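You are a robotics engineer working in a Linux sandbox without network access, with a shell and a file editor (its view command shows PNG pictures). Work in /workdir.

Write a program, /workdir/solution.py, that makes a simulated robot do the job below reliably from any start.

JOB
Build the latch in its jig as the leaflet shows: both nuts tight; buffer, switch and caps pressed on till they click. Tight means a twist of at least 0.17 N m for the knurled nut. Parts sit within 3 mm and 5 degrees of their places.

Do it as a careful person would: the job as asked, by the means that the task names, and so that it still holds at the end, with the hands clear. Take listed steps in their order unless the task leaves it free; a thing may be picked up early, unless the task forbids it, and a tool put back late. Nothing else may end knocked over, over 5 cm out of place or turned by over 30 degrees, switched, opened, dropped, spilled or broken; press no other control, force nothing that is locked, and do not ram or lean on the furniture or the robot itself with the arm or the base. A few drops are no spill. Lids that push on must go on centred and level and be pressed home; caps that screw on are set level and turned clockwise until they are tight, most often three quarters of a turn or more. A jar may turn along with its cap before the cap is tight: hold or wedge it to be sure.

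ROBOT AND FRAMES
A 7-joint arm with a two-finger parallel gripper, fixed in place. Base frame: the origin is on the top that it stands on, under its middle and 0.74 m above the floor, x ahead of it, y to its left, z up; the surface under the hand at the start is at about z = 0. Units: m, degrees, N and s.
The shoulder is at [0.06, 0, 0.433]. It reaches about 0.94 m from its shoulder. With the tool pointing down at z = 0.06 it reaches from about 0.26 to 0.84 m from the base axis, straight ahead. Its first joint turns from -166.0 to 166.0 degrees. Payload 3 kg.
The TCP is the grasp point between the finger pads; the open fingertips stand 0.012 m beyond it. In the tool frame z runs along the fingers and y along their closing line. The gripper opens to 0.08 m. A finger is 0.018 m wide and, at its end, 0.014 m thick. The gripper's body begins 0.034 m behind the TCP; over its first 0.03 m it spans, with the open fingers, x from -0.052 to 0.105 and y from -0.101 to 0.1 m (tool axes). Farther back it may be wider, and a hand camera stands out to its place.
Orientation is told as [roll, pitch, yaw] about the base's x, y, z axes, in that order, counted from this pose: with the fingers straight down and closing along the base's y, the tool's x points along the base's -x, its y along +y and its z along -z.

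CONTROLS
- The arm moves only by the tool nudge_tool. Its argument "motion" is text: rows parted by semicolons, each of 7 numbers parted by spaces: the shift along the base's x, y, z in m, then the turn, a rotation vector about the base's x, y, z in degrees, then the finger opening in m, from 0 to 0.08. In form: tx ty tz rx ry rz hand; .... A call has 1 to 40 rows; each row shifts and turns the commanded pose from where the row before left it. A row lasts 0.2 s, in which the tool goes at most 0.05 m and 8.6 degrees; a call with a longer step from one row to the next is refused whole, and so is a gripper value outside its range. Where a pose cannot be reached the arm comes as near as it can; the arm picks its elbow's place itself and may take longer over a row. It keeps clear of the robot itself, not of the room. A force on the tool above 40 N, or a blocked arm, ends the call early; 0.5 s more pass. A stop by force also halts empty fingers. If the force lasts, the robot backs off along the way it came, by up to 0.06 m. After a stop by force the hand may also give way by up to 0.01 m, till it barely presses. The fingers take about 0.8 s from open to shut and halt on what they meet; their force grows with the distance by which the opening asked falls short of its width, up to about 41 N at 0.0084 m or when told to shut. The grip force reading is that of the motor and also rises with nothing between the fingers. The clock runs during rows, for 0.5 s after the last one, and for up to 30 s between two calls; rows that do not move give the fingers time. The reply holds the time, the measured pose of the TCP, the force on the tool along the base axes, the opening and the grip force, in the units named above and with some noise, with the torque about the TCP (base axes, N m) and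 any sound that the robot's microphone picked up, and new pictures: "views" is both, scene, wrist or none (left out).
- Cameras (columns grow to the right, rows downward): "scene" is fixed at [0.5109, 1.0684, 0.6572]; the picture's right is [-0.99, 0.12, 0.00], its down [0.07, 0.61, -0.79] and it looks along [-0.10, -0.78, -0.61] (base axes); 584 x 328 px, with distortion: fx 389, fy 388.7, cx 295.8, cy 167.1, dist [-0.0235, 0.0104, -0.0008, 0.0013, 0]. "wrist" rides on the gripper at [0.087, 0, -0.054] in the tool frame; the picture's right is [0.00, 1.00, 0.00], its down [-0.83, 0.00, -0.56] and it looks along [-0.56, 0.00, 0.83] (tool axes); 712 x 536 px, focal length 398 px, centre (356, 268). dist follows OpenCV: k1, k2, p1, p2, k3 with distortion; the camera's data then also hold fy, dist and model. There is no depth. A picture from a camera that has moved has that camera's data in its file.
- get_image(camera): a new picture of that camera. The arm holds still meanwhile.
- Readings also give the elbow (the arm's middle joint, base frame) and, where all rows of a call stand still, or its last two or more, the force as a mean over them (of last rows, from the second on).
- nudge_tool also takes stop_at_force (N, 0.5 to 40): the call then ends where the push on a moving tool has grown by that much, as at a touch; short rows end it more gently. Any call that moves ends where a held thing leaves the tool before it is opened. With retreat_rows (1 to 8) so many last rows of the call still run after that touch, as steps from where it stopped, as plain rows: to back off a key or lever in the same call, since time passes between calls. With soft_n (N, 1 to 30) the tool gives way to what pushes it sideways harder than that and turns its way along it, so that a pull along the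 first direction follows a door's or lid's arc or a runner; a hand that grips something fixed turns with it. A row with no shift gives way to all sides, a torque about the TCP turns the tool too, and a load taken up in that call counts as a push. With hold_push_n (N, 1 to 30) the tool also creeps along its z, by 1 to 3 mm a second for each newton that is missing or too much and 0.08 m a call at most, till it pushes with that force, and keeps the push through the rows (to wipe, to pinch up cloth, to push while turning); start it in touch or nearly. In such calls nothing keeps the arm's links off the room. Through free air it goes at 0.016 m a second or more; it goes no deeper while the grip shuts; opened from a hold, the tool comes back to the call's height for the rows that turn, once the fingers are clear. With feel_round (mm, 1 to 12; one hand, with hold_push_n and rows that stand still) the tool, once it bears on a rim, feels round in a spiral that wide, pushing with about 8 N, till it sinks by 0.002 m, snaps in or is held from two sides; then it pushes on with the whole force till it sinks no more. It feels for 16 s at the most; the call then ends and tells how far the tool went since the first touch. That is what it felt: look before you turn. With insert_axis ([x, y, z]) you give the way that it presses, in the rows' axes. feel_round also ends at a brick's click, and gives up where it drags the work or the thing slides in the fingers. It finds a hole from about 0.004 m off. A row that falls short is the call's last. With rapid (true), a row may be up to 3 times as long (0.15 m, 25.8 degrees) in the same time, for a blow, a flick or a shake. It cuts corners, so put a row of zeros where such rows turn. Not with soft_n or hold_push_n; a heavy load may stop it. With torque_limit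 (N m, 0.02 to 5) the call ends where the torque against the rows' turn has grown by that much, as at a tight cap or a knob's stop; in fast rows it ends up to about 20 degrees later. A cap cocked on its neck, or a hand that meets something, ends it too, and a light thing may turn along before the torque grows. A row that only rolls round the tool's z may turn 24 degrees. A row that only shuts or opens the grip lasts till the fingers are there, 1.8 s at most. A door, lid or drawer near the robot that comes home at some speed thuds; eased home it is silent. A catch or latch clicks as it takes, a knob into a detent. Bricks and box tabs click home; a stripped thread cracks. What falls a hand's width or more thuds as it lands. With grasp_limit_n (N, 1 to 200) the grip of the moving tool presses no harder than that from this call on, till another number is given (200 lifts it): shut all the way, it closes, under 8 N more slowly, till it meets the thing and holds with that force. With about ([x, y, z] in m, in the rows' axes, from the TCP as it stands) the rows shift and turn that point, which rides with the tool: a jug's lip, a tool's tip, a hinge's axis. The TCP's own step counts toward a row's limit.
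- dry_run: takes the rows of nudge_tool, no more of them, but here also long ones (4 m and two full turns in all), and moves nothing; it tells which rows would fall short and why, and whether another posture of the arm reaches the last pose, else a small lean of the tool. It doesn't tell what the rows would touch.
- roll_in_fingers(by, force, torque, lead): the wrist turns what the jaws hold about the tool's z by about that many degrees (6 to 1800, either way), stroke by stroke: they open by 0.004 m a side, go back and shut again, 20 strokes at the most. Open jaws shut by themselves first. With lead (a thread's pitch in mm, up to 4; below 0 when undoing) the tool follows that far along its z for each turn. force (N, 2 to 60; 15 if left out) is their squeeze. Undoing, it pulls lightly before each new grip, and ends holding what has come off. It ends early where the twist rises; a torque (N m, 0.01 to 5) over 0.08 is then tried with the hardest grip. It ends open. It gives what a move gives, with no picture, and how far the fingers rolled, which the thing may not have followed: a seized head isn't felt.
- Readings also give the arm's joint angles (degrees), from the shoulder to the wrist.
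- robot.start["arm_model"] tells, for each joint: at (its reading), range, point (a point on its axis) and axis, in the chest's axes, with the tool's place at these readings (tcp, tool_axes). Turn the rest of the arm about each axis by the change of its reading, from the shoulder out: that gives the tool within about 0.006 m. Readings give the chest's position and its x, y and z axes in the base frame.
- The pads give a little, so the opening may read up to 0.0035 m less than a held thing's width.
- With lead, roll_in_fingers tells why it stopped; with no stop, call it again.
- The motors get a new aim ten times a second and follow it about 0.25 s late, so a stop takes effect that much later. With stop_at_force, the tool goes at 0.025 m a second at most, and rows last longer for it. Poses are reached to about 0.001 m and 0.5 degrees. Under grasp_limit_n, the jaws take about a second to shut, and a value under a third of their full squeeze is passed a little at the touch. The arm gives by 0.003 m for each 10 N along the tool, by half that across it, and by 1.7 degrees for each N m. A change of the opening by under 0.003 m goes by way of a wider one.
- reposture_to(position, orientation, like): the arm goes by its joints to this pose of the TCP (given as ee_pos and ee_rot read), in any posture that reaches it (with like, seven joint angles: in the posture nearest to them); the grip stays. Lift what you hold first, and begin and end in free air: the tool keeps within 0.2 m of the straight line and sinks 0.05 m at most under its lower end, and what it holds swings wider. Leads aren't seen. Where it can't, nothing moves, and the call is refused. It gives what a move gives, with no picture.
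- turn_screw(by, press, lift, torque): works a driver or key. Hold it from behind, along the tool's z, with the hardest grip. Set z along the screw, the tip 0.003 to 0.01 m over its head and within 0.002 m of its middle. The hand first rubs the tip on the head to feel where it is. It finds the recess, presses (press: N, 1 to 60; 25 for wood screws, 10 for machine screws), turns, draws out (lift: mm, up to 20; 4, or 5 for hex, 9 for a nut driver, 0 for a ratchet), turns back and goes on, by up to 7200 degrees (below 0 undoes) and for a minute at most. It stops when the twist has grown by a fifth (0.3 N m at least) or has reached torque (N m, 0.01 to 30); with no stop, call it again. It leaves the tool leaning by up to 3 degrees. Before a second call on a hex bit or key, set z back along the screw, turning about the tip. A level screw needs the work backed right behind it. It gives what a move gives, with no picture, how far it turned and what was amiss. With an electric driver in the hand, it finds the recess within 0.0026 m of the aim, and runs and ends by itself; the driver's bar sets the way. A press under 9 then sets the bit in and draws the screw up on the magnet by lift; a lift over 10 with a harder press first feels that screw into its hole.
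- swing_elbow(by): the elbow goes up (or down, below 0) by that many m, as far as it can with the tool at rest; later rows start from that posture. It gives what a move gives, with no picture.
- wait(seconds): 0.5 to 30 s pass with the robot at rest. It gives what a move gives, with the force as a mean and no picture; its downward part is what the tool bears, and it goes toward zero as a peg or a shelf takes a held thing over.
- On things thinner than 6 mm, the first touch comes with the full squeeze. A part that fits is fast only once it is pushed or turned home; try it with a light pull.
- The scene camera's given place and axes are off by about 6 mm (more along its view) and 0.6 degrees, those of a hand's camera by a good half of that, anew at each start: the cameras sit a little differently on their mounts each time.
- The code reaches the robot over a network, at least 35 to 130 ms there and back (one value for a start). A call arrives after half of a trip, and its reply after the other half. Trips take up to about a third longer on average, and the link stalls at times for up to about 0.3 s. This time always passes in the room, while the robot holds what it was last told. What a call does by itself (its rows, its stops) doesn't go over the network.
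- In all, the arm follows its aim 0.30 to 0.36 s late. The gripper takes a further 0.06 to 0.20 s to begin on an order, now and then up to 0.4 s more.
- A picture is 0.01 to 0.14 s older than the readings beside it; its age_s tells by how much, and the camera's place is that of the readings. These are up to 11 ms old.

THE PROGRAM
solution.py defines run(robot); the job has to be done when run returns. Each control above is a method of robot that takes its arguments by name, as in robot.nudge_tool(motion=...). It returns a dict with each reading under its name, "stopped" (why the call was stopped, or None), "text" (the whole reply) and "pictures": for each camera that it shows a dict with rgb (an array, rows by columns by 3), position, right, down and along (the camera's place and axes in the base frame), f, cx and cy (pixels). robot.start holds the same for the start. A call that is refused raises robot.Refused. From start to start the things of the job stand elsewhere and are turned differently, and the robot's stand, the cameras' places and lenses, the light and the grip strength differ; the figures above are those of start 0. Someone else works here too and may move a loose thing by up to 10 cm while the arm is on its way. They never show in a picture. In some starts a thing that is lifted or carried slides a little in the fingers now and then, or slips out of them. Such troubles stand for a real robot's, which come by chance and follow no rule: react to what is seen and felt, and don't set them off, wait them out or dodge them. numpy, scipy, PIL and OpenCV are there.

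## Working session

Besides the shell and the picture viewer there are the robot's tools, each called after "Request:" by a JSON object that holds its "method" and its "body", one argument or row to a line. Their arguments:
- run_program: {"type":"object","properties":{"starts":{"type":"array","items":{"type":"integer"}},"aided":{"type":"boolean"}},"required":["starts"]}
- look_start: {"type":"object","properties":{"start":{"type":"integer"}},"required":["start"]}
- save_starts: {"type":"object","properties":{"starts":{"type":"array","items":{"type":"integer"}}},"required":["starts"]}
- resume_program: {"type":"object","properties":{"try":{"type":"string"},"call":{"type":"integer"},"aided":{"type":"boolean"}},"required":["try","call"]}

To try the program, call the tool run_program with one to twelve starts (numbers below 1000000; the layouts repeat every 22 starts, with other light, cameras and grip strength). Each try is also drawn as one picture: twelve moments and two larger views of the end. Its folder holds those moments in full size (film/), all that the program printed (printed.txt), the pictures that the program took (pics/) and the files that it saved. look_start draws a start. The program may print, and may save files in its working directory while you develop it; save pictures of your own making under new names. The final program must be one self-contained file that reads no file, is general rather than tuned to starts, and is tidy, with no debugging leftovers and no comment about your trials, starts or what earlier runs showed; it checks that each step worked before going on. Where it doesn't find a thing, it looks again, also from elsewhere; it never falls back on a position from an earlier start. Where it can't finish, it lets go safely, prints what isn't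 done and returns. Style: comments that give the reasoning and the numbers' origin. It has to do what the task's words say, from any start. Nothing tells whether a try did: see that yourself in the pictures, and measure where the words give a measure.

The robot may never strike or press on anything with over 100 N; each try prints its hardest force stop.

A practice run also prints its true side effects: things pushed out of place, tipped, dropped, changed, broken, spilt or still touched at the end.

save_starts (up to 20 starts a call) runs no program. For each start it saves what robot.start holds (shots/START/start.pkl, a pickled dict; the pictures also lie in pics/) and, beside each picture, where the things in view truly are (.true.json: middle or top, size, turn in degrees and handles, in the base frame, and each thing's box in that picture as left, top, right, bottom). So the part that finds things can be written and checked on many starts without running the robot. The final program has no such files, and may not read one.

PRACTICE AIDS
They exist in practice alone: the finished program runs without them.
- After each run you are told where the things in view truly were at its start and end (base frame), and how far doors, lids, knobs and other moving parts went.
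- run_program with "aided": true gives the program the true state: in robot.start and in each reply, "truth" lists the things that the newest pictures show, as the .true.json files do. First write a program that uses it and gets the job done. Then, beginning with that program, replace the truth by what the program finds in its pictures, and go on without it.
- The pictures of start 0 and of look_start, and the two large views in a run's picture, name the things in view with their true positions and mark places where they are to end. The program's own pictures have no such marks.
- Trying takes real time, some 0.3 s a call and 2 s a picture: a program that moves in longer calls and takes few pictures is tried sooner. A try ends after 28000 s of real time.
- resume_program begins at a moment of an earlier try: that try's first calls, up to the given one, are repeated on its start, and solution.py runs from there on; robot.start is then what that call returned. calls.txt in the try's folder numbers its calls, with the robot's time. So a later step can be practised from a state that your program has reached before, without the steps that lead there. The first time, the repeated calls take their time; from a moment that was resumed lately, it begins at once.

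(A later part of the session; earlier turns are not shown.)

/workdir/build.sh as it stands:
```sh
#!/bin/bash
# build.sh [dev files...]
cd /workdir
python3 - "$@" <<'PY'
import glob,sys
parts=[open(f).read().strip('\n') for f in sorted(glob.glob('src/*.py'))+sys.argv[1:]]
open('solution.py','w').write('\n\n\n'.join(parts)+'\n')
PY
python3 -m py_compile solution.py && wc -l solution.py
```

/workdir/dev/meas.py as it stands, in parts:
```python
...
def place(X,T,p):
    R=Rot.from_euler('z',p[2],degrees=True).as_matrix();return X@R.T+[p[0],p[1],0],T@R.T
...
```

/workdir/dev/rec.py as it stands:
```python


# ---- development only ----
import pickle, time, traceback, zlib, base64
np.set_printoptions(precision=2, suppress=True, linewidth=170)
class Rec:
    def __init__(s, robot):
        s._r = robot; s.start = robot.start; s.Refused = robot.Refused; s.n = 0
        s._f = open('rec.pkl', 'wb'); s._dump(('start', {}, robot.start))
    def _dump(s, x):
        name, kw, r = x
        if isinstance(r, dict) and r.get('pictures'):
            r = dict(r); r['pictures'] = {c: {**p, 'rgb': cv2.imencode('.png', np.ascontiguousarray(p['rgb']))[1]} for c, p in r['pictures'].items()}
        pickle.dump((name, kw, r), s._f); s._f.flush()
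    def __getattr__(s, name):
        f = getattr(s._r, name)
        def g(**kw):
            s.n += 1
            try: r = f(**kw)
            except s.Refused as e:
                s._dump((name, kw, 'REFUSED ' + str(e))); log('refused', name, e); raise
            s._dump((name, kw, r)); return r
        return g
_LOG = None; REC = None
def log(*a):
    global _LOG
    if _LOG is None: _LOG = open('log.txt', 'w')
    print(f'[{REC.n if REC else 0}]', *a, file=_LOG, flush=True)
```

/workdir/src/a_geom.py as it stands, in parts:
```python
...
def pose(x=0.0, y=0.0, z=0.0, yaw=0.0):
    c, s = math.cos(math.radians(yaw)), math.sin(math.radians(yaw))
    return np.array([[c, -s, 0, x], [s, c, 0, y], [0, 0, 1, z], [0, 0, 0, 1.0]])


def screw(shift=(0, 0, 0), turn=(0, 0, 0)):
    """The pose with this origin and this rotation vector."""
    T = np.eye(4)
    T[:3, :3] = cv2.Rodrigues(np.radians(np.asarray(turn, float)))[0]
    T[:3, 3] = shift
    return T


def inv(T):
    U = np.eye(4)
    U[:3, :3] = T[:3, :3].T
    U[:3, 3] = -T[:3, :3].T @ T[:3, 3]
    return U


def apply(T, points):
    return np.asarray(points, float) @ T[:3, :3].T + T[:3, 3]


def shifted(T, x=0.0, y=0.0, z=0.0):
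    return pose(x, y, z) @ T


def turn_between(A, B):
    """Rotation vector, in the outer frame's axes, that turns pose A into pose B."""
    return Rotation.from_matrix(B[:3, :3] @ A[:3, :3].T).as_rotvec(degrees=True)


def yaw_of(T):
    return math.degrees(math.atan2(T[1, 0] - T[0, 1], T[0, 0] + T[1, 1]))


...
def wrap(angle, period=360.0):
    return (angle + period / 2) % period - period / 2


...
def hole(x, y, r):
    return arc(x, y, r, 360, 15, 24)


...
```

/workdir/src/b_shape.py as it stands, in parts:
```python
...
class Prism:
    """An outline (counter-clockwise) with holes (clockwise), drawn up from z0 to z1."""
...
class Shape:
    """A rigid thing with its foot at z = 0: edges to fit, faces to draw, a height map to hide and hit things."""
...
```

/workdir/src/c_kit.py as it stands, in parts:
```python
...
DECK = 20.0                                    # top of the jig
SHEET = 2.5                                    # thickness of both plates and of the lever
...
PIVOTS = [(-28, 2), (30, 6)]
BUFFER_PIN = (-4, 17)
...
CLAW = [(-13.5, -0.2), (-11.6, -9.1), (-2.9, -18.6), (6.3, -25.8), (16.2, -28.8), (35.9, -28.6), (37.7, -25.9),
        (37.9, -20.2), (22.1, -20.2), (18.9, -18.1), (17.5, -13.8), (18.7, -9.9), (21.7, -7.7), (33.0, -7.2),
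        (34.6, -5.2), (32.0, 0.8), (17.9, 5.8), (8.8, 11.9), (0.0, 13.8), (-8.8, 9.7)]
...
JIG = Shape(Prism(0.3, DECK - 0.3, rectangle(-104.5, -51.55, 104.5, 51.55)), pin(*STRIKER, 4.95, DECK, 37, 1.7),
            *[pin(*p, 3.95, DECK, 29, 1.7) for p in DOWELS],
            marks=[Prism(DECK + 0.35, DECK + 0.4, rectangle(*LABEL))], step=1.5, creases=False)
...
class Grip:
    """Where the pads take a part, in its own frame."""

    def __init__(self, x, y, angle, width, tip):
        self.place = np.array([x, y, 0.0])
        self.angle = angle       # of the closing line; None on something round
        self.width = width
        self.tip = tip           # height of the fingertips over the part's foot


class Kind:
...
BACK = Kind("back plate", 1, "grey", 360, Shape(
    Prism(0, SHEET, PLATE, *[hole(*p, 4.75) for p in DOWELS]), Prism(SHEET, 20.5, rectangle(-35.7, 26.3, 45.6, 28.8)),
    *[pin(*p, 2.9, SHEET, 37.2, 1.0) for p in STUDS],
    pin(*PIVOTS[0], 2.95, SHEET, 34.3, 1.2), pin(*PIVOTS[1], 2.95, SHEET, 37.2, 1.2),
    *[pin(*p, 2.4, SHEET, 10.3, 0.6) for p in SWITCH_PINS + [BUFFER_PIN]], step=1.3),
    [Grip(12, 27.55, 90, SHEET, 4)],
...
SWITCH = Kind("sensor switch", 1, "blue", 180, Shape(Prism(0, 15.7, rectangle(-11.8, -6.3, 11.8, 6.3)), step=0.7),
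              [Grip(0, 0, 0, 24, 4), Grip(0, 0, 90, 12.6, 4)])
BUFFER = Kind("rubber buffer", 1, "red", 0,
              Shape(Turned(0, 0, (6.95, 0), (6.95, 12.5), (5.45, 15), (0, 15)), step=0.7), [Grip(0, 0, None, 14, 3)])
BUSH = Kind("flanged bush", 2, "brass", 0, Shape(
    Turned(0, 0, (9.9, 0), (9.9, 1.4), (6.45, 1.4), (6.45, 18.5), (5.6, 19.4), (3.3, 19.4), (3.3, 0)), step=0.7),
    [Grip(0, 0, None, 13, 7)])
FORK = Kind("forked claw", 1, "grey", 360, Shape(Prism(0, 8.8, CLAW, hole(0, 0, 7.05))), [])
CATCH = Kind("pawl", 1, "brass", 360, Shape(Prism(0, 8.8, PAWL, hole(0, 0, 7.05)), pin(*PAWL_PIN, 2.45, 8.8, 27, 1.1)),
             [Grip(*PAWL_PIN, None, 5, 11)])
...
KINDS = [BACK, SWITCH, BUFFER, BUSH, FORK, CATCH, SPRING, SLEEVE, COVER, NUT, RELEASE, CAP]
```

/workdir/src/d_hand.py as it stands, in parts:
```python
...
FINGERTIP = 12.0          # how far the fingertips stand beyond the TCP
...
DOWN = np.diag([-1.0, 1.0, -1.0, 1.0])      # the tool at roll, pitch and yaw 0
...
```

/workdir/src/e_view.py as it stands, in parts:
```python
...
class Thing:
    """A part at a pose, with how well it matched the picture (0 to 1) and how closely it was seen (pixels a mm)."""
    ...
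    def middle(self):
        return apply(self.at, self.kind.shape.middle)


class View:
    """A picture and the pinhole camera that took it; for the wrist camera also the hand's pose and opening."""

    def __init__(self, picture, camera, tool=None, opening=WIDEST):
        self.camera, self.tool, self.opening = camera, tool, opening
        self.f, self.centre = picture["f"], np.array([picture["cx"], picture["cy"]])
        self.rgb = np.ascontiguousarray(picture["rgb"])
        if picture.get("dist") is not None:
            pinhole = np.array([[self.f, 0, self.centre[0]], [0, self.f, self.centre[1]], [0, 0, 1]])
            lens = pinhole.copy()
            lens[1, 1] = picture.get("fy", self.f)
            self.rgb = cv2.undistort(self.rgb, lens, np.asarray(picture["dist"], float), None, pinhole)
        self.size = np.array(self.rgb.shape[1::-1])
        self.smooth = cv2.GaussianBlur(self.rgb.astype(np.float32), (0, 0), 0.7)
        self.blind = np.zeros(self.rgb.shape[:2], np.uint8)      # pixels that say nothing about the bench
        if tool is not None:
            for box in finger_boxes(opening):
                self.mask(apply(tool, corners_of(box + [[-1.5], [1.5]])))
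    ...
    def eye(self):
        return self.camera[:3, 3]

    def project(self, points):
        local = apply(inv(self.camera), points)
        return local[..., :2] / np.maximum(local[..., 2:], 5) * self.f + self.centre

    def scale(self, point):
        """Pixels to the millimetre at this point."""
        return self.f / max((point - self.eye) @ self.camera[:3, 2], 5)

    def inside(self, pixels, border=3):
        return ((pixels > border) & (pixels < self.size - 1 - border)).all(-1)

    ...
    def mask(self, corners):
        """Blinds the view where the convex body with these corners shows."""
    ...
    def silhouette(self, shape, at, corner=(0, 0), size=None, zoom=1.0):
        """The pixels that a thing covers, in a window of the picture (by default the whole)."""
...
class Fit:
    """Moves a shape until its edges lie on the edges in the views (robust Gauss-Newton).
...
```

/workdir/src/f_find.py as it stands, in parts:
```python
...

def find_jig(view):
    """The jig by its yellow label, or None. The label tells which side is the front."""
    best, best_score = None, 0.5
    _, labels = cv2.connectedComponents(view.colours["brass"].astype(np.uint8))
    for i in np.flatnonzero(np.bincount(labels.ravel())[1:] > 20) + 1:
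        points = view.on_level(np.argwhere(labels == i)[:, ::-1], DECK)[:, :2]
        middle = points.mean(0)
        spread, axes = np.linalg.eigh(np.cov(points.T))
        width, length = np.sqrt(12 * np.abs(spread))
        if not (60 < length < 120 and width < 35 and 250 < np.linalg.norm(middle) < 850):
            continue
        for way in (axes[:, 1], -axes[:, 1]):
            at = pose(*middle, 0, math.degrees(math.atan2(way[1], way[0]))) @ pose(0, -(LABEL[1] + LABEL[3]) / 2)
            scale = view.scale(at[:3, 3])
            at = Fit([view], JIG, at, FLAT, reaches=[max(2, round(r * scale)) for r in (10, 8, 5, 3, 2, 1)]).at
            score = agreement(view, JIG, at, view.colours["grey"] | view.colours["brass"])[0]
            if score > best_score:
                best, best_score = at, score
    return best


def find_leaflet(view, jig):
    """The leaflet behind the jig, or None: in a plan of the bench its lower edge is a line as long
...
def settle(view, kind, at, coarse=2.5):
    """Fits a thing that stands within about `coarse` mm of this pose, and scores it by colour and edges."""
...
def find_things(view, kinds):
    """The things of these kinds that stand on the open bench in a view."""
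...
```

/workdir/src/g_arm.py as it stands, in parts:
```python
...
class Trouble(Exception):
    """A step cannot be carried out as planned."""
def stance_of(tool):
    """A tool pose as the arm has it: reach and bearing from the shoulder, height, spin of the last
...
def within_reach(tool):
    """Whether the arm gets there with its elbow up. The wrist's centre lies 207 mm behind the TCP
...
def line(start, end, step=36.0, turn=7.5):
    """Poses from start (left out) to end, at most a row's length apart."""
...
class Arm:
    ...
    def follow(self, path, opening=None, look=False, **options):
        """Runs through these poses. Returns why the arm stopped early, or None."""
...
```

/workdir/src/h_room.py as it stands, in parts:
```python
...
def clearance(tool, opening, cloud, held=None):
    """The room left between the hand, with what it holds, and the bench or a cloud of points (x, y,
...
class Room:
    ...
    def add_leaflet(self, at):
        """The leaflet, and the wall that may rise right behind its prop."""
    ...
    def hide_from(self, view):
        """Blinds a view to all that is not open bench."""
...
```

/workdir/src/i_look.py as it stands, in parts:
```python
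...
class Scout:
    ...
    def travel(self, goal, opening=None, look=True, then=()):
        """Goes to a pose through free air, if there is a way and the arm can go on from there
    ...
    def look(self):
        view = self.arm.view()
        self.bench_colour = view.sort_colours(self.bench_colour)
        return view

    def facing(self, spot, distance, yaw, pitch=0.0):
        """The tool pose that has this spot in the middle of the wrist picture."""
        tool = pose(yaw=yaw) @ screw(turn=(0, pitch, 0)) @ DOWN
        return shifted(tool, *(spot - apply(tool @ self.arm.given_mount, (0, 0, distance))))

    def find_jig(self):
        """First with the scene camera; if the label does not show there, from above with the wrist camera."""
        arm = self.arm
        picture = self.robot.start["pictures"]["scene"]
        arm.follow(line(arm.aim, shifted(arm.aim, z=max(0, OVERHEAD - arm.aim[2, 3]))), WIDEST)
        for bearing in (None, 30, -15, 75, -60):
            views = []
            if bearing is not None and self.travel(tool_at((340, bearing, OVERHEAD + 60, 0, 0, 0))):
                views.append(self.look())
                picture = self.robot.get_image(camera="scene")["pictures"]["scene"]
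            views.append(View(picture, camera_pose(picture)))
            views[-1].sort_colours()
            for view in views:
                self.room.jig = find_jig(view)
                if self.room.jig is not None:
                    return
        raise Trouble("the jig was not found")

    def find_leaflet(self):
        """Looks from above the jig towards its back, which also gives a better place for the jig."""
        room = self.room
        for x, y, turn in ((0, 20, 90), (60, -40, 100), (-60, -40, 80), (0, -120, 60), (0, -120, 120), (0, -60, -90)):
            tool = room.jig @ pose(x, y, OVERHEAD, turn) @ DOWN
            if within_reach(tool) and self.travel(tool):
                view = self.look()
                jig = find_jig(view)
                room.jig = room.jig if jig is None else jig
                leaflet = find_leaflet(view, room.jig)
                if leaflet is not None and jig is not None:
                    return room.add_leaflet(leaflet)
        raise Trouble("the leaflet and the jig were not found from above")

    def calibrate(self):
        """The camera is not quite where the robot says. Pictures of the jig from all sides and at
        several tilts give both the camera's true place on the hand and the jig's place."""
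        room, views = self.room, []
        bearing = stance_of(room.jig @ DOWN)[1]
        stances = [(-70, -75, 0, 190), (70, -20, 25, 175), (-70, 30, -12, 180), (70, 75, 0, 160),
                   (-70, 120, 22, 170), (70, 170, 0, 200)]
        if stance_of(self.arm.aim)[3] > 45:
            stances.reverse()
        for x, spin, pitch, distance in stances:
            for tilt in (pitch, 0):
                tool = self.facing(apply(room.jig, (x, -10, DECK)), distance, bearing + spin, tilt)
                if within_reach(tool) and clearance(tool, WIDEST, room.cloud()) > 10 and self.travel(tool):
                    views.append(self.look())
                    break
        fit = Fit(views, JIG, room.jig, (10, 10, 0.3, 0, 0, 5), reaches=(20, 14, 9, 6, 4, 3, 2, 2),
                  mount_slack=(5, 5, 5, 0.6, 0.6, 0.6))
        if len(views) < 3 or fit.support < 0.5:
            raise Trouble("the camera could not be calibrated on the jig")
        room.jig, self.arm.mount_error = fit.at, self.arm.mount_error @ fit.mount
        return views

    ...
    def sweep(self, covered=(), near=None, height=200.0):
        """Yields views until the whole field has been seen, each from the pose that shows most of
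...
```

```bash
cd /workdir; python3 - <<'EOF'
s=open('src/c_kit.py').read()
s=s.replace('''    def __init__(self, x, y, angle, width, tip):''','''    def __init__(self, x, y, angle, width, tip, early=0.0):''')
s=s.replace('''over the part's foot
''','''over the part's foot
        self.early = early       # how far above its seat the part is let go
''')
s=s.replace('''FORK = Kind("forked claw", 1, "grey", 360, Shape(Prism(0, 8.8, CLAW, hole(0, 0, 7.05))), [])''','''# Only the claw's long diagonal leaves room for the fingers, and one of them then stands over a dowel:
# the claw is let go just above its seat, by when it is well on its bush and round the striker.
FORK = Kind("forked claw", 1, "grey", 360, Shape(Prism(0, 8.8, CLAW, hole(0, 0, 7.05))),
            [Grip(13.7, -9.2, 141, 58.8, 3, early=3)], [Grip(13, -10, 65, 34.6, 2), Grip(10.6, -3, 174, 48.4, 2)])''')
open('src/c_kit.py','w').write(s)

s=open('src/i_look.py').read()
s=s.replace('''    def facing(self''','''    def note(self, view):
        """Brings the list of loose things up to date from a view."""
        room = self.room
        room.hide_from(view)
        if self.held:
            view.mask(apply(view.tool @ self.held.at, self.held.kind.shape.vertices))
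        taken = [thing.kind for thing in room.fitted + [self.held] if thing]
        for thing in list(room.loose):
            bare, in_sight = share_of(view, thing, view.colours["bench"])
            if bare > 0.6 and in_sight > 0.6:
                room.loose.remove(thing)
        for thing in find_things(view, [kind for kind in KINDS if taken.count(kind) < kind.count]):
            rivals = [other for other in room.loose if thing.overlaps(other)]
            if all(thing.trust > 0.9 * other.trust or (thing.certain and other.kind is thing.kind and not thing.matches(other))
                   for other in rivals):
                room.loose = [other for other in room.loose if other not in rivals] + [thing]
        return view

    def known(self, kind):
        return [thing for thing in self.room.loose if thing.kind is kind and thing.certain]

    def survey(self):
        """Gets to know the jig, the leaflet and all the parts."""
        self.find_jig()
        views = self.calibrate(self.find_leaflet())
        for view in itertools.chain(views, self.sweep(views)):
            self.note(view)
            if all(len(self.known(kind)) >= kind.count for kind in KINDS):
                break

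    def facing(self''')
s=s.replace('''                    return room.add_leaflet(leaflet)
''','''                    room.add_leaflet(leaflet)
                    return view
''')
s=s.replace("def calibrate(self):","def calibrate(self, high_view):").replace("room, views = self.room, []\n        bearing","room, views = self.room, [high_view]\n        bearing")
s=s.replace('''stances = [(-70, -75, 0, 190), (70, -20, 25, 175), (-70, 30, -12, 180), (70, 75, 0, 160),
                   (-70, 120, 22, 170), (70, 170, 0, 200)]''','''stances = [(-70, -75, 0, 190), (10, -50, 0, 135), (70, -20, 25, 175), (-70, 30, -12, 180), (70, 75, 0, 160),
                   (-70, 120, 22, 170), (-10, 145, 0, 135), (70, 170, 0, 200)]''').replace("len(views) < 3","len(views) < 5")
open('src/i_look.py','w').write(s)

s=open('src/e_view.py').read()
s=s.replace('''        return apply(self.at, self.kind.shape.middle)
''','''        return apply(self.at, self.kind.shape.middle)

    @property
    def trust(self):
        return self.score * min(self.detail, 2.0) ** 0.5

    @property
    def certain(self):
        return self.score > 0.62 and self.detail > 0.85

    def overlaps(self, other):
        small, large = sorted((self, other), key=lambda thing: thing.kind.shape.radius)
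        local = apply(inv(large.at), small.middle)
        return np.linalg.norm((large.kind.shape.skin - local)[:, :2], axis=1).min() < 6

    def matches(self, other):
        """Whether this is the same place, within the error of a distant view."""
        turn = wrap(yaw_of(inv(self.at) @ other.at), self.kind.period) if self.kind.period else 0
        return np.linalg.norm(self.middle - other.middle) < 4 and abs(turn) < 6
''')
open('src/e_view.py','w').write(s)
s=open('src/f_find.py').read()
s=s.replace('''def find_jig(view):''','''def share_of(view, thing, colour):
    """The share of a thing's silhouette that has this colour, and the share that is in sight."""
    if not view.inside(view.project(thing.middle)) or view.scale(thing.middle) < 0.7:
        return 0.0, 0.0
    body = view.silhouette(thing.kind.shape, thing.at)
    seen = body > view.blind
    return (colour[seen].mean() if seen.any() else 0.0), seen.sum() / max(body.sum(), 1)


def find_jig(view):''')
open('src/f_find.py','w').write(s)
EOF
cat > src/j_handle.py <<'EOF'
# ---------------------------------------------------------------------------------------------
# Picking up and putting down
# ---------------------------------------------------------------------------------------------

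LIFT = 30.0         # clears the bench's other parts' feet, yet stays under the robot's stand


class Grasp:
    def __init__(self, grip, tool, opening, direct):
        self.grip, self.tool, self.opening = grip, tool, opening
        self.direct = direct        # whether the part can go into the latch held like this


def tool_on(grip, angle, tilt=0.0):
    """The tool's pose, in a part's frame, with its closing line at this angle and tilted about it."""
    lowest = FINGERTIP * math.cos(math.radians(tilt)) + 9 * abs(math.sin(math.radians(tilt)))
    return pose(*grip.place[:2], grip.tip + lowest, angle - 90) @ screw(turn=(0, tilt, 0)) @ DOWN


def effort(a, b):
    """A measure of how far the hand has to turn between two poses, with a dislike of the wrist's stops."""
    a, b = stance_of(a), stance_of(b)
    return abs(a[3] - b[3]) / 60 + max(0.0, abs(b[3] - 45) - 120) / 15


class Handler(Scout):
    def deliveries(self, kind, in_hand, grip, goal, cloud, start):
        """(cost, tool pose) for each way to hold a part at its goal, the best first."""
        options = []
        for turn in np.arange(0, 360, kind.period or 10):
            tool = shifted(goal, z=grip.early) @ pose(yaw=turn) @ inv(in_hand)
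            if within_reach(tool) and within_reach(shifted(tool, z=60)):
                room = clearance(tool, grip.width + 3, cloud)
                if room > 0:
                    options.append((effort(start, tool) - 1.5 * min(room, 3), tool))
        return sorted(options, key=lambda option: option[0])

    def grasps(self, thing, goal):
        """Ways to pick a thing up, the best first. Those from straight above that also suit the
        latch come before those, tilted or askew, that only serve to move it to a better spot."""
        kind, cloud = thing.kind, self.room.cloud(close_to=thing)
        for direct in (True, False):
            options = []
            for grip in kind.grips + ([] if direct else kind.spare_grips):
                # The pads turn a thin wall into line as they close, or else hold it by its ends.
                skews = (0,) if direct or grip.width > 20 else (0, -12, 12, -24, 24)
                angles = ([(a, 0) for a in range(0, 360, 10)] if grip.angle is None else
                          [(grip.angle + flip + skew, skew) for flip in (0, 180) for skew in skews])
                for (angle, skew), tilt in itertools.product(angles, (0,) if direct else (0, -12, 12, -22, 22, -30, 30, 38, 46)):
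                    local = tool_on(grip, angle, tilt)
                    tool = thing.at @ local
                    if not within_reach(tool):
                        continue
                    cost = effort(self.arm.aim, tool) + abs(tilt) / 10 + abs(skew) / 5 + 2 * (grip not in kind.grips)
                    if direct and kind.period:
                        onward = self.deliveries(kind, inv(local), grip, goal, cloud, tool)
                        if not onward:
                            continue
                        cost += onward[0][0]
                    for play in (8, 4):
                        opening = grip.width + play + 0.4 * abs(skew)
                        room = clearance(tool, opening, cloud)
                        if room > 0 and all(clearance(shifted(tool, z=z), opening, cloud) > 0 for z in (15, LIFT)):
                            options.append((cost - 1.5 * min(room, 2) - play / 2, Grasp(grip, tool, opening, direct)))
                            break
            yield from (grasp for _, grasp in sorted(options, key=lambda option: option[0]))

    def locate(self, kind, near=None):
        """A loose thing of this kind, searched for if none is known."""
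        for height in (200.0, 150.0):
            views = self.sweep(near=near, height=height)
            while not self.known(kind):
                view = next(views, None)
                if view is None:
                    break
                self.note(view)
        things = self.known(kind) or [thing for thing in self.room.loose if thing.kind is kind]
        if not things:
            raise Trouble(f"no {kind.name} was found")
        return max(things, key=lambda thing: thing.score)

    def approach(self, thing, goal):
        """Brings the open fingers just over a thing, by way of a look from farther off. Returns the
        thing as seen from there and the grasp, or None if it is no longer where it was."""
        for close in (False, True):
            for grasp in itertools.islice(self.grasps(thing, goal), 25):
                above = shifted(grasp.tool, z=max(thing.kind.shape.high[2] + 5 - grasp.grip.tip, 12))
                stop = above if close else grasp.tool @ pose(z=-65)
                if self.travel(stop, grasp.opening, then=line(stop, grasp.tool)):
                    break
            else:
                raise Trouble(f"the {thing.kind.name} cannot be reached")
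            view = self.note(self.look())
            again = [other for other in self.room.loose if other.kind is thing.kind and other.overlaps(thing)]
            log('approach', thing.kind.name, close, grasp.direct, stance_of(grasp.tool), [(o.middle - thing.middle, round(o.score, 2), round(o.detail, 1)) for o in again], self.arm.reply['joint angles'])
            if not again or again[0] is thing and not close:
                self.room.loose = [other for other in self.room.loose if other is not thing]
                return None
            before, thing = thing, again[0]
        fresh = settle(view, thing.kind, thing.at, 1.5)
        thing.at = fresh.at
        if not fresh.matches(before):
            return None
        if not thing.kind.period:
            thing.at = pose(*thing.at[:3, 3], yaw_of(before.at))
        elif abs(wrap(yaw_of(inv(before.at) @ thing.at))) > 90:
            thing.at = thing.at @ pose(yaw=180)
        grasp.tool = thing.at @ inv(before.at) @ grasp.tool
        return thing, grasp

    def in_hand(self, view, held, slack):
        """Fits the held part in a view; slack is in the tool's axes, about the TCP."""
        fit = Fit([view], held.kind.shape, view.tool @ held.at, slack, frame=view.tool, reaches=(8, 5, 3, 2, 2))
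        return Thing(held.kind, inv(view.tool) @ fit.at, fit.support)

    def pick(self, thing, grasp):
        arm = self.arm
        stopped = arm.follow(line(arm.aim, grasp.tool, 5), stop_at_force=5)
        log('down', stopped, (arm.tool - grasp.tool)[:3, 3], arm.reply['force'])
        if stopped:
            arm.follow(line(arm.aim, shifted(arm.aim, z=LIFT)))
            return False
        arm.follow([arm.aim], 0)
        expected = Thing(thing.kind, inv(arm.tool) @ thing.at)
        log('shut', arm.width, arm.reply['grasp_force'], (arm.tool - grasp.tool)[:3, 3], arm.reply['force'])
        self.room.loose.remove(thing)
        arm.follow(line(arm.aim, shifted(arm.aim, z=LIFT), 10), look=True)
        view = self.look()
        self.held = self.in_hand(view, expected, (1.5, 1, 0.05, 0.3, 1, 3 if thing.kind.period else 0))
        free = self.in_hand(view, self.held, (3, 3, 3, 3, 3, 3 if thing.kind.period else 0))
        log('lifted', arm.width, arm.reply['force'], 'shift', self.held.middle - expected.middle, turn_between(expected.at, self.held.at), round(self.held.score, 2), 'free', free.middle - expected.middle, turn_between(expected.at, free.at), round(free.score, 2))
        return True

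    def seat(self, grip, goal, entry):
        """Lowers the held part onto its pins, which it meets `entry` mm above its goal."""
        arm, held = self.arm, self.held
        clear = max([JIG.high[2]] + [apply(t.at, t.kind.shape.high)[2] for t in self.room.fitted]) + 9 - goal[2, 3] - grip.early
        for _, tool in self.deliveries(held.kind, held.at, grip, goal, self.room.cloud(), arm.aim)[:8]:
            if self.travel(shifted(tool, z=clear), then=[tool]):
                break
        else:
            raise Trouble(f"the {held.kind.name} cannot be brought to its place")
        view = self.look()
        again = self.in_hand(view, held, (1.5, 1, 0.05, 0.3, 1, 3 if held.kind.period else 0))
        log('over', stance_of(tool), 'shift', again.middle - held.middle, turn_between(held.at, again.at), round(again.score, 2), 'err', (arm.tool - arm.aim)[:3, 3], arm.reply['joint angles'])
        stopped = arm.follow(line(arm.aim, shifted(tool, z=entry - grip.early + 2), 5), stop_at_force=5)
        log('entry', stopped, 'err', (arm.tool - arm.aim)[:3, 3], turn_between(arm.aim, arm.tool), arm.reply['force'])
        stopped = arm.follow(line(arm.aim, shifted(tool, z=0 if grip.early else -3), 2), stop_at_force=5)
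        log('seat', stopped, 'err', (arm.tool - tool)[:3, 3], turn_between(tool, arm.tool), arm.reply['force'], arm.reply.get('sound'))
        return tool, clear

    def let_go(self, grip, rise):
        arm = self.arm
        thing = Thing(self.held.kind, arm.tool @ self.held.at)
        arm.follow([arm.aim], grip.width + 3.5)
        self.held = None
        log('open', arm.width, arm.reply['force'])
        stopped = arm.follow(line(arm.aim, shifted(arm.aim, z=rise), 10), look=True)
        return thing
EOF
cat > dev/main_mech.py <<'EOF'
def state_of(s):
    T=lambda t:(KINDS.index(t.kind),t.at,t.score,t.detail)
    return dict(jig=s.room.jig,leaflet=s.room.leaflet,loose=[T(t) for t in s.room.loose],fitted=[T(t) for t in s.room.fitted],held=s.held and T(s.held),
        gm=s.arm.given_mount,me=s.arm.mount_error,aim=s.arm.aim,opening=s.arm.opening,bench=s.bench_colour)
def checkpoint(s,tag):
    with open('states.pkl','ab') as f: pickle.dump((REC.n,tag,state_of(s)),f)
    log('checkpoint',tag)
def restore(cls,robot,d):
    robot.start=dict(robot.start); robot.start['pictures']=robot._r.get_image(camera='wrist')['pictures'] if not (robot.start.get('pictures') or {}).get('wrist') else robot.start['pictures']
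    s=cls(robot);T=lambda t:Thing(KINDS[t[0]],*t[1:])
    s.room.jig=d['jig'];s.room.add_leaflet(d['leaflet']);s.room.loose=[T(t) for t in d['loose']];s.room.fitted=[T(t) for t in d['fitted']];s.held=d['held'] and T(d['held'])
    s.arm.given_mount=d['gm'];s.arm.mount_error=d['me'];s.arm.aim=d['aim'];s.arm.opening=d['opening'];s.bench_colour=d['bench']
    return s
def do(s,kind,goal,entry,release=True):
    for attempt in range(4):
        got=s.approach(s.locate(kind),goal)
        if got and s.pick(*got): break
    grip=got[1].grip
    tool,clear=s.seat(grip,goal,entry)
    if release: finish(s,grip,goal,clear)
    return grip,tool,clear
def finish(s,grip,goal,clear):
    kind=s.held.kind
    t=s.let_go(grip,clear+25);t.at=pose(*t.at[:2,3],goal[2,3],yaw_of(t.at));v=s.look()
    f=Fit([v],kind.shape,t.at,(1,1,0,0,0,3 if kind.period else 0),reaches=(4,3,2,2),screens=[(JIG,s.room.jig)]+[(o.kind.shape,o.at) for o in s.room.fitted])
    e=inv(goal)@f.at;log('placed',kind.name,e[:3,3],round(yaw_of(e),2),round(f.support,2),'hand said',(inv(goal)@t.at)[:3,3],s.arm.reply['time'])
    t.at=f.at;s.room.fitted.append(t);checkpoint(s,kind.name)
def press(s,tool):
    arm=s.arm
    for i in range(10):
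        st=arm.follow(line(arm.aim,shifted(arm.aim,z=-1.5),0.75),stop_at_force=30)
        txt=[l for l in arm.reply['text'].split('\n') if not l.startswith(('ee_','force','wrist','grip','grasp','joint','elbow','chest','time'))]
        log('press',st,(arm.tool-tool)[:3,3],arm.reply['force'],txt,[k for k in arm.reply if 'sound' in k])
        if 'click' in arm.reply['text'] or arm.reply['force'][2]>25: break
    arm.follow([shifted(arm.tool,z=0.3)] if arm.reply['force'][2]<8 else [shifted(arm.aim,z=arm.reply['force'][2]*0.25)])
def run(robot):
    global REC
    REC = robot = Rec(robot)
    s=Handler(robot); s.survey(); m=s.arm.mount_error
    log('jig',s.room.jig[:3,3],yaw_of(s.room.jig),m[:3,3],turn_between(np.eye(4),m))
    for t in s.room.loose: log(t.kind.name,t.middle,round(t.score,2),round(t.detail,1))
    checkpoint(s,'survey')
    do(s,BACK,pose(*s.room.jig[:2,3],DECK,yaw_of(s.room.jig)),17)
    P=s.room.fitted[0].at
    for kind,p in ((SWITCH,(-56,-17)),(BUFFER,BUFFER_PIN)):
        goal=P@pose(*p,SHEET);grip,tool,clear=do(s,kind,goal,8,False);checkpoint(s,'press');press(s,tool);finish(s,grip,goal,clear)
    for p in PIVOTS: do(s,BUSH,P@pose(*p,SHEET),35)
    do(s,FORK,P@pose(*PIVOTS[0],4),18)
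    do(s,CATCH,P@pose(*PIVOTS[1],4),18)
EOF
./build.sh dev/rec.py dev/main_mech.py
```

```text
1353 solution.py
```

Request:
{"method": "run_program", "body": {
  "starts": [0]
}}

```text
start 0: the program crashed; ended at 116 s after 70 calls; force stops 0; side effects: latch stop is still touched; picture: runs/012_start0/film.png
truly, at the start (base frame, m): back plate middle [0.457, 0.548, 0.019], turned -99.0 degrees; forked claw middle [0.63, 0.275, 0.005], turned 109.0 degrees; pawl middle [0.362, 0.32, 0.014], turned 72.0 degrees; flanged bush middle [0.711, 0.427, 0.01], turned 153.0 degrees; coil spring middle [0.399, 0.403, 0.004], turned 165.0 degrees; spacer sleeve middle [0.346, 0.387, 0.01], turned 52.0 degrees; flanged bush middle [0.495, 0.191, 0.01], turned -69.0 degrees; coil spring middle [0.255, 0.319, 0.004], turned 179.0 degrees; spacer sleeve middle [0.654, 0.429, 0.01], turned 69.0 degrees; cover plate middle [0.259, 0.149, 0.01], turned -121.0 degrees; release lever middle [0.263, -0.15, 0.011], turned 120.0 degrees; rubber buffer middle [0.607, 0.53, 0.008], turned 52.0 degrees; sensor switch middle [0.405, 0.137, 0.008], turned -166.0 degrees; knurled nut middle [0.442, 0.086, 0.008], turned -173.0 degrees; push cap middle [0.559, 0.445, 0.007], turned -55.0 degrees; knurled nut middle [0.388, 0.001, 0.008], turned -128.0 degrees
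truly, at the end (base frame, m): back plate middle [0.481, 0.297, 0.039], turned -135.0 degrees; pawl middle [0.362, 0.32, 0.014], turned 72.0 degrees; coil spring middle [0.399, 0.403, 0.004], turned 165.0 degrees; spacer sleeve middle [0.346, 0.387, 0.01], turned 52.0 degrees; coil spring middle [0.255, 0.319, 0.004], turned 179.0 degrees; cover plate middle [0.259, 0.149, 0.01], turned -121.0 degrees; release lever middle [0.263, -0.15, 0.011], turned 120.0 degrees; rubber buffer middle [0.607, 0.53, 0.037], turned 52.0 degrees; sensor switch middle [0.519, 0.34, 0.03], turned -135.0 degrees; push cap middle [0.559, 0.445, 0.007], turned -55.0 degrees; push cap middle [0.333, 0.474, 0.007], turned -152.0 degrees
Traceback (most recent call last):
  File "solution.py", line 1350, in run
    goal=P@pose(*p,SHEET);grip,tool,clear=do(s,kind,goal,8,False);checkpoint(s,'press');press(s,tool);finish(s,grip,goal,clear)
                                          ~~^^^^^^^^^^^^^^^^^^^^^
  File "solution.py", line 1323, in do
    tool,clear=s.seat(grip,goal,entry)
               ~~~~~~^^^^^^^^^^^^^^^^^
  File "solution.py", line 1257, in seat
    raise Trouble(f"the {held.kind.name} cannot be brought to its place")
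<run_path>.Trouble: the rubber buffer cannot be brought to its place
```

```bash
cd /workdir; ls; wc -l src/* dev/*; cat build.sh; cat runs/012_start0/log.txt
```

```text
__pycache__
build.sh
dev
pics
runs
shots
solution.py
src
start0
    76 src/a_geom.py
   147 src/b_shape.py
   109 src/c_kit.py
    34 src/d_hand.py
   200 src/e_view.py
   149 src/f_find.py
   108 src/g_arm.py
   113 src/h_room.py
   161 src/i_look.py
   159 src/j_handle.py
    31 dev/ba.py
    39 dev/ba2.py
    61 dev/ba3.py
    31 dev/base.py
     1 dev/cal0.npy
     1 dev/cal0b.npy
     1 dev/cal0c.npy
    16 dev/ex.py
    13 dev/jigs.pkl
    34 dev/kin.py
    13 dev/load.py
    49 dev/main_mech.py
    14 dev/main_survey.py
    65 dev/meas.py
    28 dev/rec.py
    58 dev/shapefit.py
    31 dev/t_find.py
    19 dev/t_jig.py
    27 dev/util.py
  1788 total
#!/bin/bash
# build.sh [dev files...]
cd /workdir
python3 - "$@" <<'PY'
import glob,sys
parts=[open(f).read().strip('\n') for f in sorted(glob.glob('src/*.py'))+sys.argv[1:]]
open('solution.py','w').write('\n\n\n'.join(parts)+'\n')
PY
python3 -m py_compile solution.py && wc -l solution.py
[25] jig [480.75 296.65   0.46] -135.008503551413 [3.38 0.42 1.44] [-0.04  0.08 -0.06]
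[25] flanged bush [712.22 426.35   9.7 ] 0.92 1.6
[25] forked claw [631.47 274.74   4.4 ] 0.85 1.6
[25] sensor switch [404.82 136.62   7.85] 0.93 2.2
[25] coil spring [399.06 402.8    4.2 ] 0.86 2.1
[25] coil spring [399.12 403.3    4.2 ] 0.87 2.1
[25] coil spring [399.12 403.41   4.2 ] 0.92 1.6
[25] push cap [558.99 445.77   7.2 ] 0.93 2.2
[25] spacer sleeve [654.05 428.61   9.65] 0.92 2.3
[25] coil spring [398.47 402.86   4.2 ] 0.88 1.9
[25] coil spring [252.99 318.85   4.2 ] 0.91 1.4
[25] flanged bush [494.57 190.51   9.7 ] 0.91 2.2
[25] coil spring [398.93 402.82   4.2 ] 0.9 2.1
[25] knurled nut [441.98  85.11   7.4 ] 0.73 1.7
[25] cover plate [258.51 148.51  10.25] 0.88 1.4
[25] push cap [333.05 473.49   7.2 ] 0.92 1.9
[25] spacer sleeve [346.04 387.23   9.65] 0.89 1.9
[25] pawl [362.38 319.73  13.5 ] 0.82 1.9
[25] back plate [457.12 547.95  18.6 ] 0.92 1.6
[25] rubber buffer [607.33 530.26   7.5 ] 0.96 1.7
[25] release lever [ 262.83 -150.11   10.25] 0.91 1.5
[25] knurled nut [388.43   0.9    7.4 ] 0.81 1.3
[25] checkpoint survey
[27] approach back plate False True [679.21  51.54  16.    29.54   0.    -0.  ] [(array([0.07, 0.51, 0.  ]), np.float64(0.91), np.float64(2.3))] [25.4, 59.8, 30.2, 89.1, -40.1, 42.2, -7.5]
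[29] approach back plate True True [679.66  51.56  16.    29.56   0.    -0.  ] [(array([0., 0., 0.]), np.float64(0.91), np.float64(2.3))] [26.7, 63.1, 28.7, 86.9, -40.8, 40.7, -7.3]
[30] down None [0.85 0.35 0.6 ] [0.0, 0.5, 0.4]
[31] shut 2.8 41.4 [0.75 0.35 0.4 ] [0.4, -0.2, 0.2]
[32] lifted 2.8 [-0.1, 0.3, -2.7] shift [ 0.03 -0.91 -0.26] [-0.35 -0.13  0.03] 0.71 free [ 0.23 -0.88 -0.71] [ 0.22 -0.01 -0.09] 0.87
[34] over [508.87  31.9   36.33  13.23  -0.32  -0.15] shift [ 0.05 -0.01  0.  ] [ 0.1   0.09 -0.08] 0.72 err [-0.1   0.26 -0.53] [9.0, 41.4, 16.9, 126.8, -42.6, 16.9, 17.5]
[35] entry None err [ 0.4   0.36 -0.03] [ 0.05 -0.13  0.47] [-0.3, 0.5, -3.4]
[36] seat stopped in row 8: the force on the tool changed by as much as was asked; the commanded pose now lies on the row's line, as far along as the tool got err [0.2  0.46 7.47] [ 0.05 -0.13  0.37] [-0.9, 0.1, -3.6] None
[37] open 5.6 [0.1, 0.2, -0.3]
[38] placed back plate [-0.25 -0.42  0.  ] -0.01 0.86 hand said [-0.33 -0.24  0.  ] 67.0
[38] checkpoint back plate
[40] approach sensor switch False True [370.9   21.61  16.    81.57  -0.     0.  ] [(array([-0.1 ,  0.74,  0.  ]), np.float64(0.94), np.float64(2.6))] [-5.8, 30.2, 13.6, 148.0, -70.2, 7.2, -26.8]
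[42] approach sensor switch True True [371.09  21.72  16.    82.82  -0.    -0.  ] [] [0.9, 40.1, 6.4, 139.7, -85.6, 4.1, -13.0]
[44] approach sensor switch False False [282.48  26.82  16.   -12.02  -0.    -0.  ] [(array([ 1.3 , -0.49, -0.  ]), np.float64(0.92), np.float64(2.6))] [-8.2, 28.9, 15.3, 154.3, -105.7, 7.5, 96.5]
[46] approach sensor switch True True [283.42  26.62  16.    79.26  -0.    -0.  ] [(array([-0.5 ,  0.17,  0.  ]), np.float64(0.91), np.float64(3.5))] [11.1, 39.2, 2.2, 142.3, -133.7, 1.9, 40.5]
[47] down None [0.42 0.54 0.4 ] [0.2, -0.5, -0.5]
[48] shut 23.099999999999998 41.1 [0.52 0.44 0.4 ] [-0.7, 0.0, 0.3]
[49] lifted 23.099999999999998 [0.4, -0.3, -0.9] shift [-0.8  -0.6  -0.02] [ 0.04 -0.57 -1.08] 0.75 free [ 0.46 -0.57 -0.97] [-0.14 -0.87 -0.61] 0.99
[51] over [567.98  37.84  38.89  96.16  -0.58   0.08] shift [-0.15 -0.15 -0.02] [-0.03  0.62  2.12] 0.83 err [ 0.46 -0.04  0.51] [5.1, 47.1, 29.7, 115.5, -47.9, 30.5, -63.9]
[52] entry None err [0.86 0.16 0.21] [-0.21 -0.12 -0.1 ] [-0.7, -0.3, 0.0]
[53] seat stopped in row 3: the force on the tool changed by as much as was asked; the commanded pose now lies on the row's line, as far along as the tool got err [0.56 0.26 8.31] [-0.28 -0.04 -0.1 ] [-0.4, 0.6, 0.4] None
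[53] checkpoint press
[54] press None [0.56 0.26 8.31] [0.1, -0.9, 2.9] [] []
[55] press None [0.76 0.46 8.21] [-2.2, -1.9, 7.4] [] []
[56] press None [0.86 0.66 8.21] [-0.2, -1.7, 8.9] [] []
[57] press None [0.96 0.76 8.21] [-0.7, -0.8, 12.3] [] []
[58] press None [1.46 0.86 8.11] [-5.6, -2.7, 19.4] [] []
[59] press None [1.76 1.16 8.11] [-3.6, -2.9, 20.9] [] []
[60] press None [2.36 1.86 8.01] [-5.3, -4.6, 26.2] [] []
[62] open 27.3 [0.1, 0.1, -0.4]
[63] placed sensor switch [-1.91  1.09  0.  ] -179.85 0.08 hand said [-2.91  0.42  0.  ] 107.0
[63] checkpoint sensor switch
[65] approach rubber buffer False True [762.47  44.08  15.    95.92  -0.    -0.  ] [(array([-1.11, -0.03,  0.  ]), np.float64(0.95), np.float64(2.6))] [25.7, 75.0, 32.2, 58.1, -38.4, 56.0, -81.3]
[67] approach rubber buffer True True [761.65  44.14  15.    95.86   0.     0.  ] [(array([-0.  ,  0.18, -0.  ]), np.float64(0.96), np.float64(3.6))] [28.1, 82.0, 30.7, 51.2, -38.3, 54.7, -82.8]
[68] down None [-0.49  0.3   0.4 ] [-0.7, 0.7, 0.4]
[69] shut 13.0 40.9 [-0.59  0.2   0.3 ] [0.5, 0.3, 0.7]
[70] lifted 13.0 [0.3, -0.6, -0.1] shift [-1.44  0.11 -0.01] [0.02 0.02 0.  ] 0.96 free [-1.15  0.11 -0.23] [ 0.28 -0.14  0.  ] 0.98
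```

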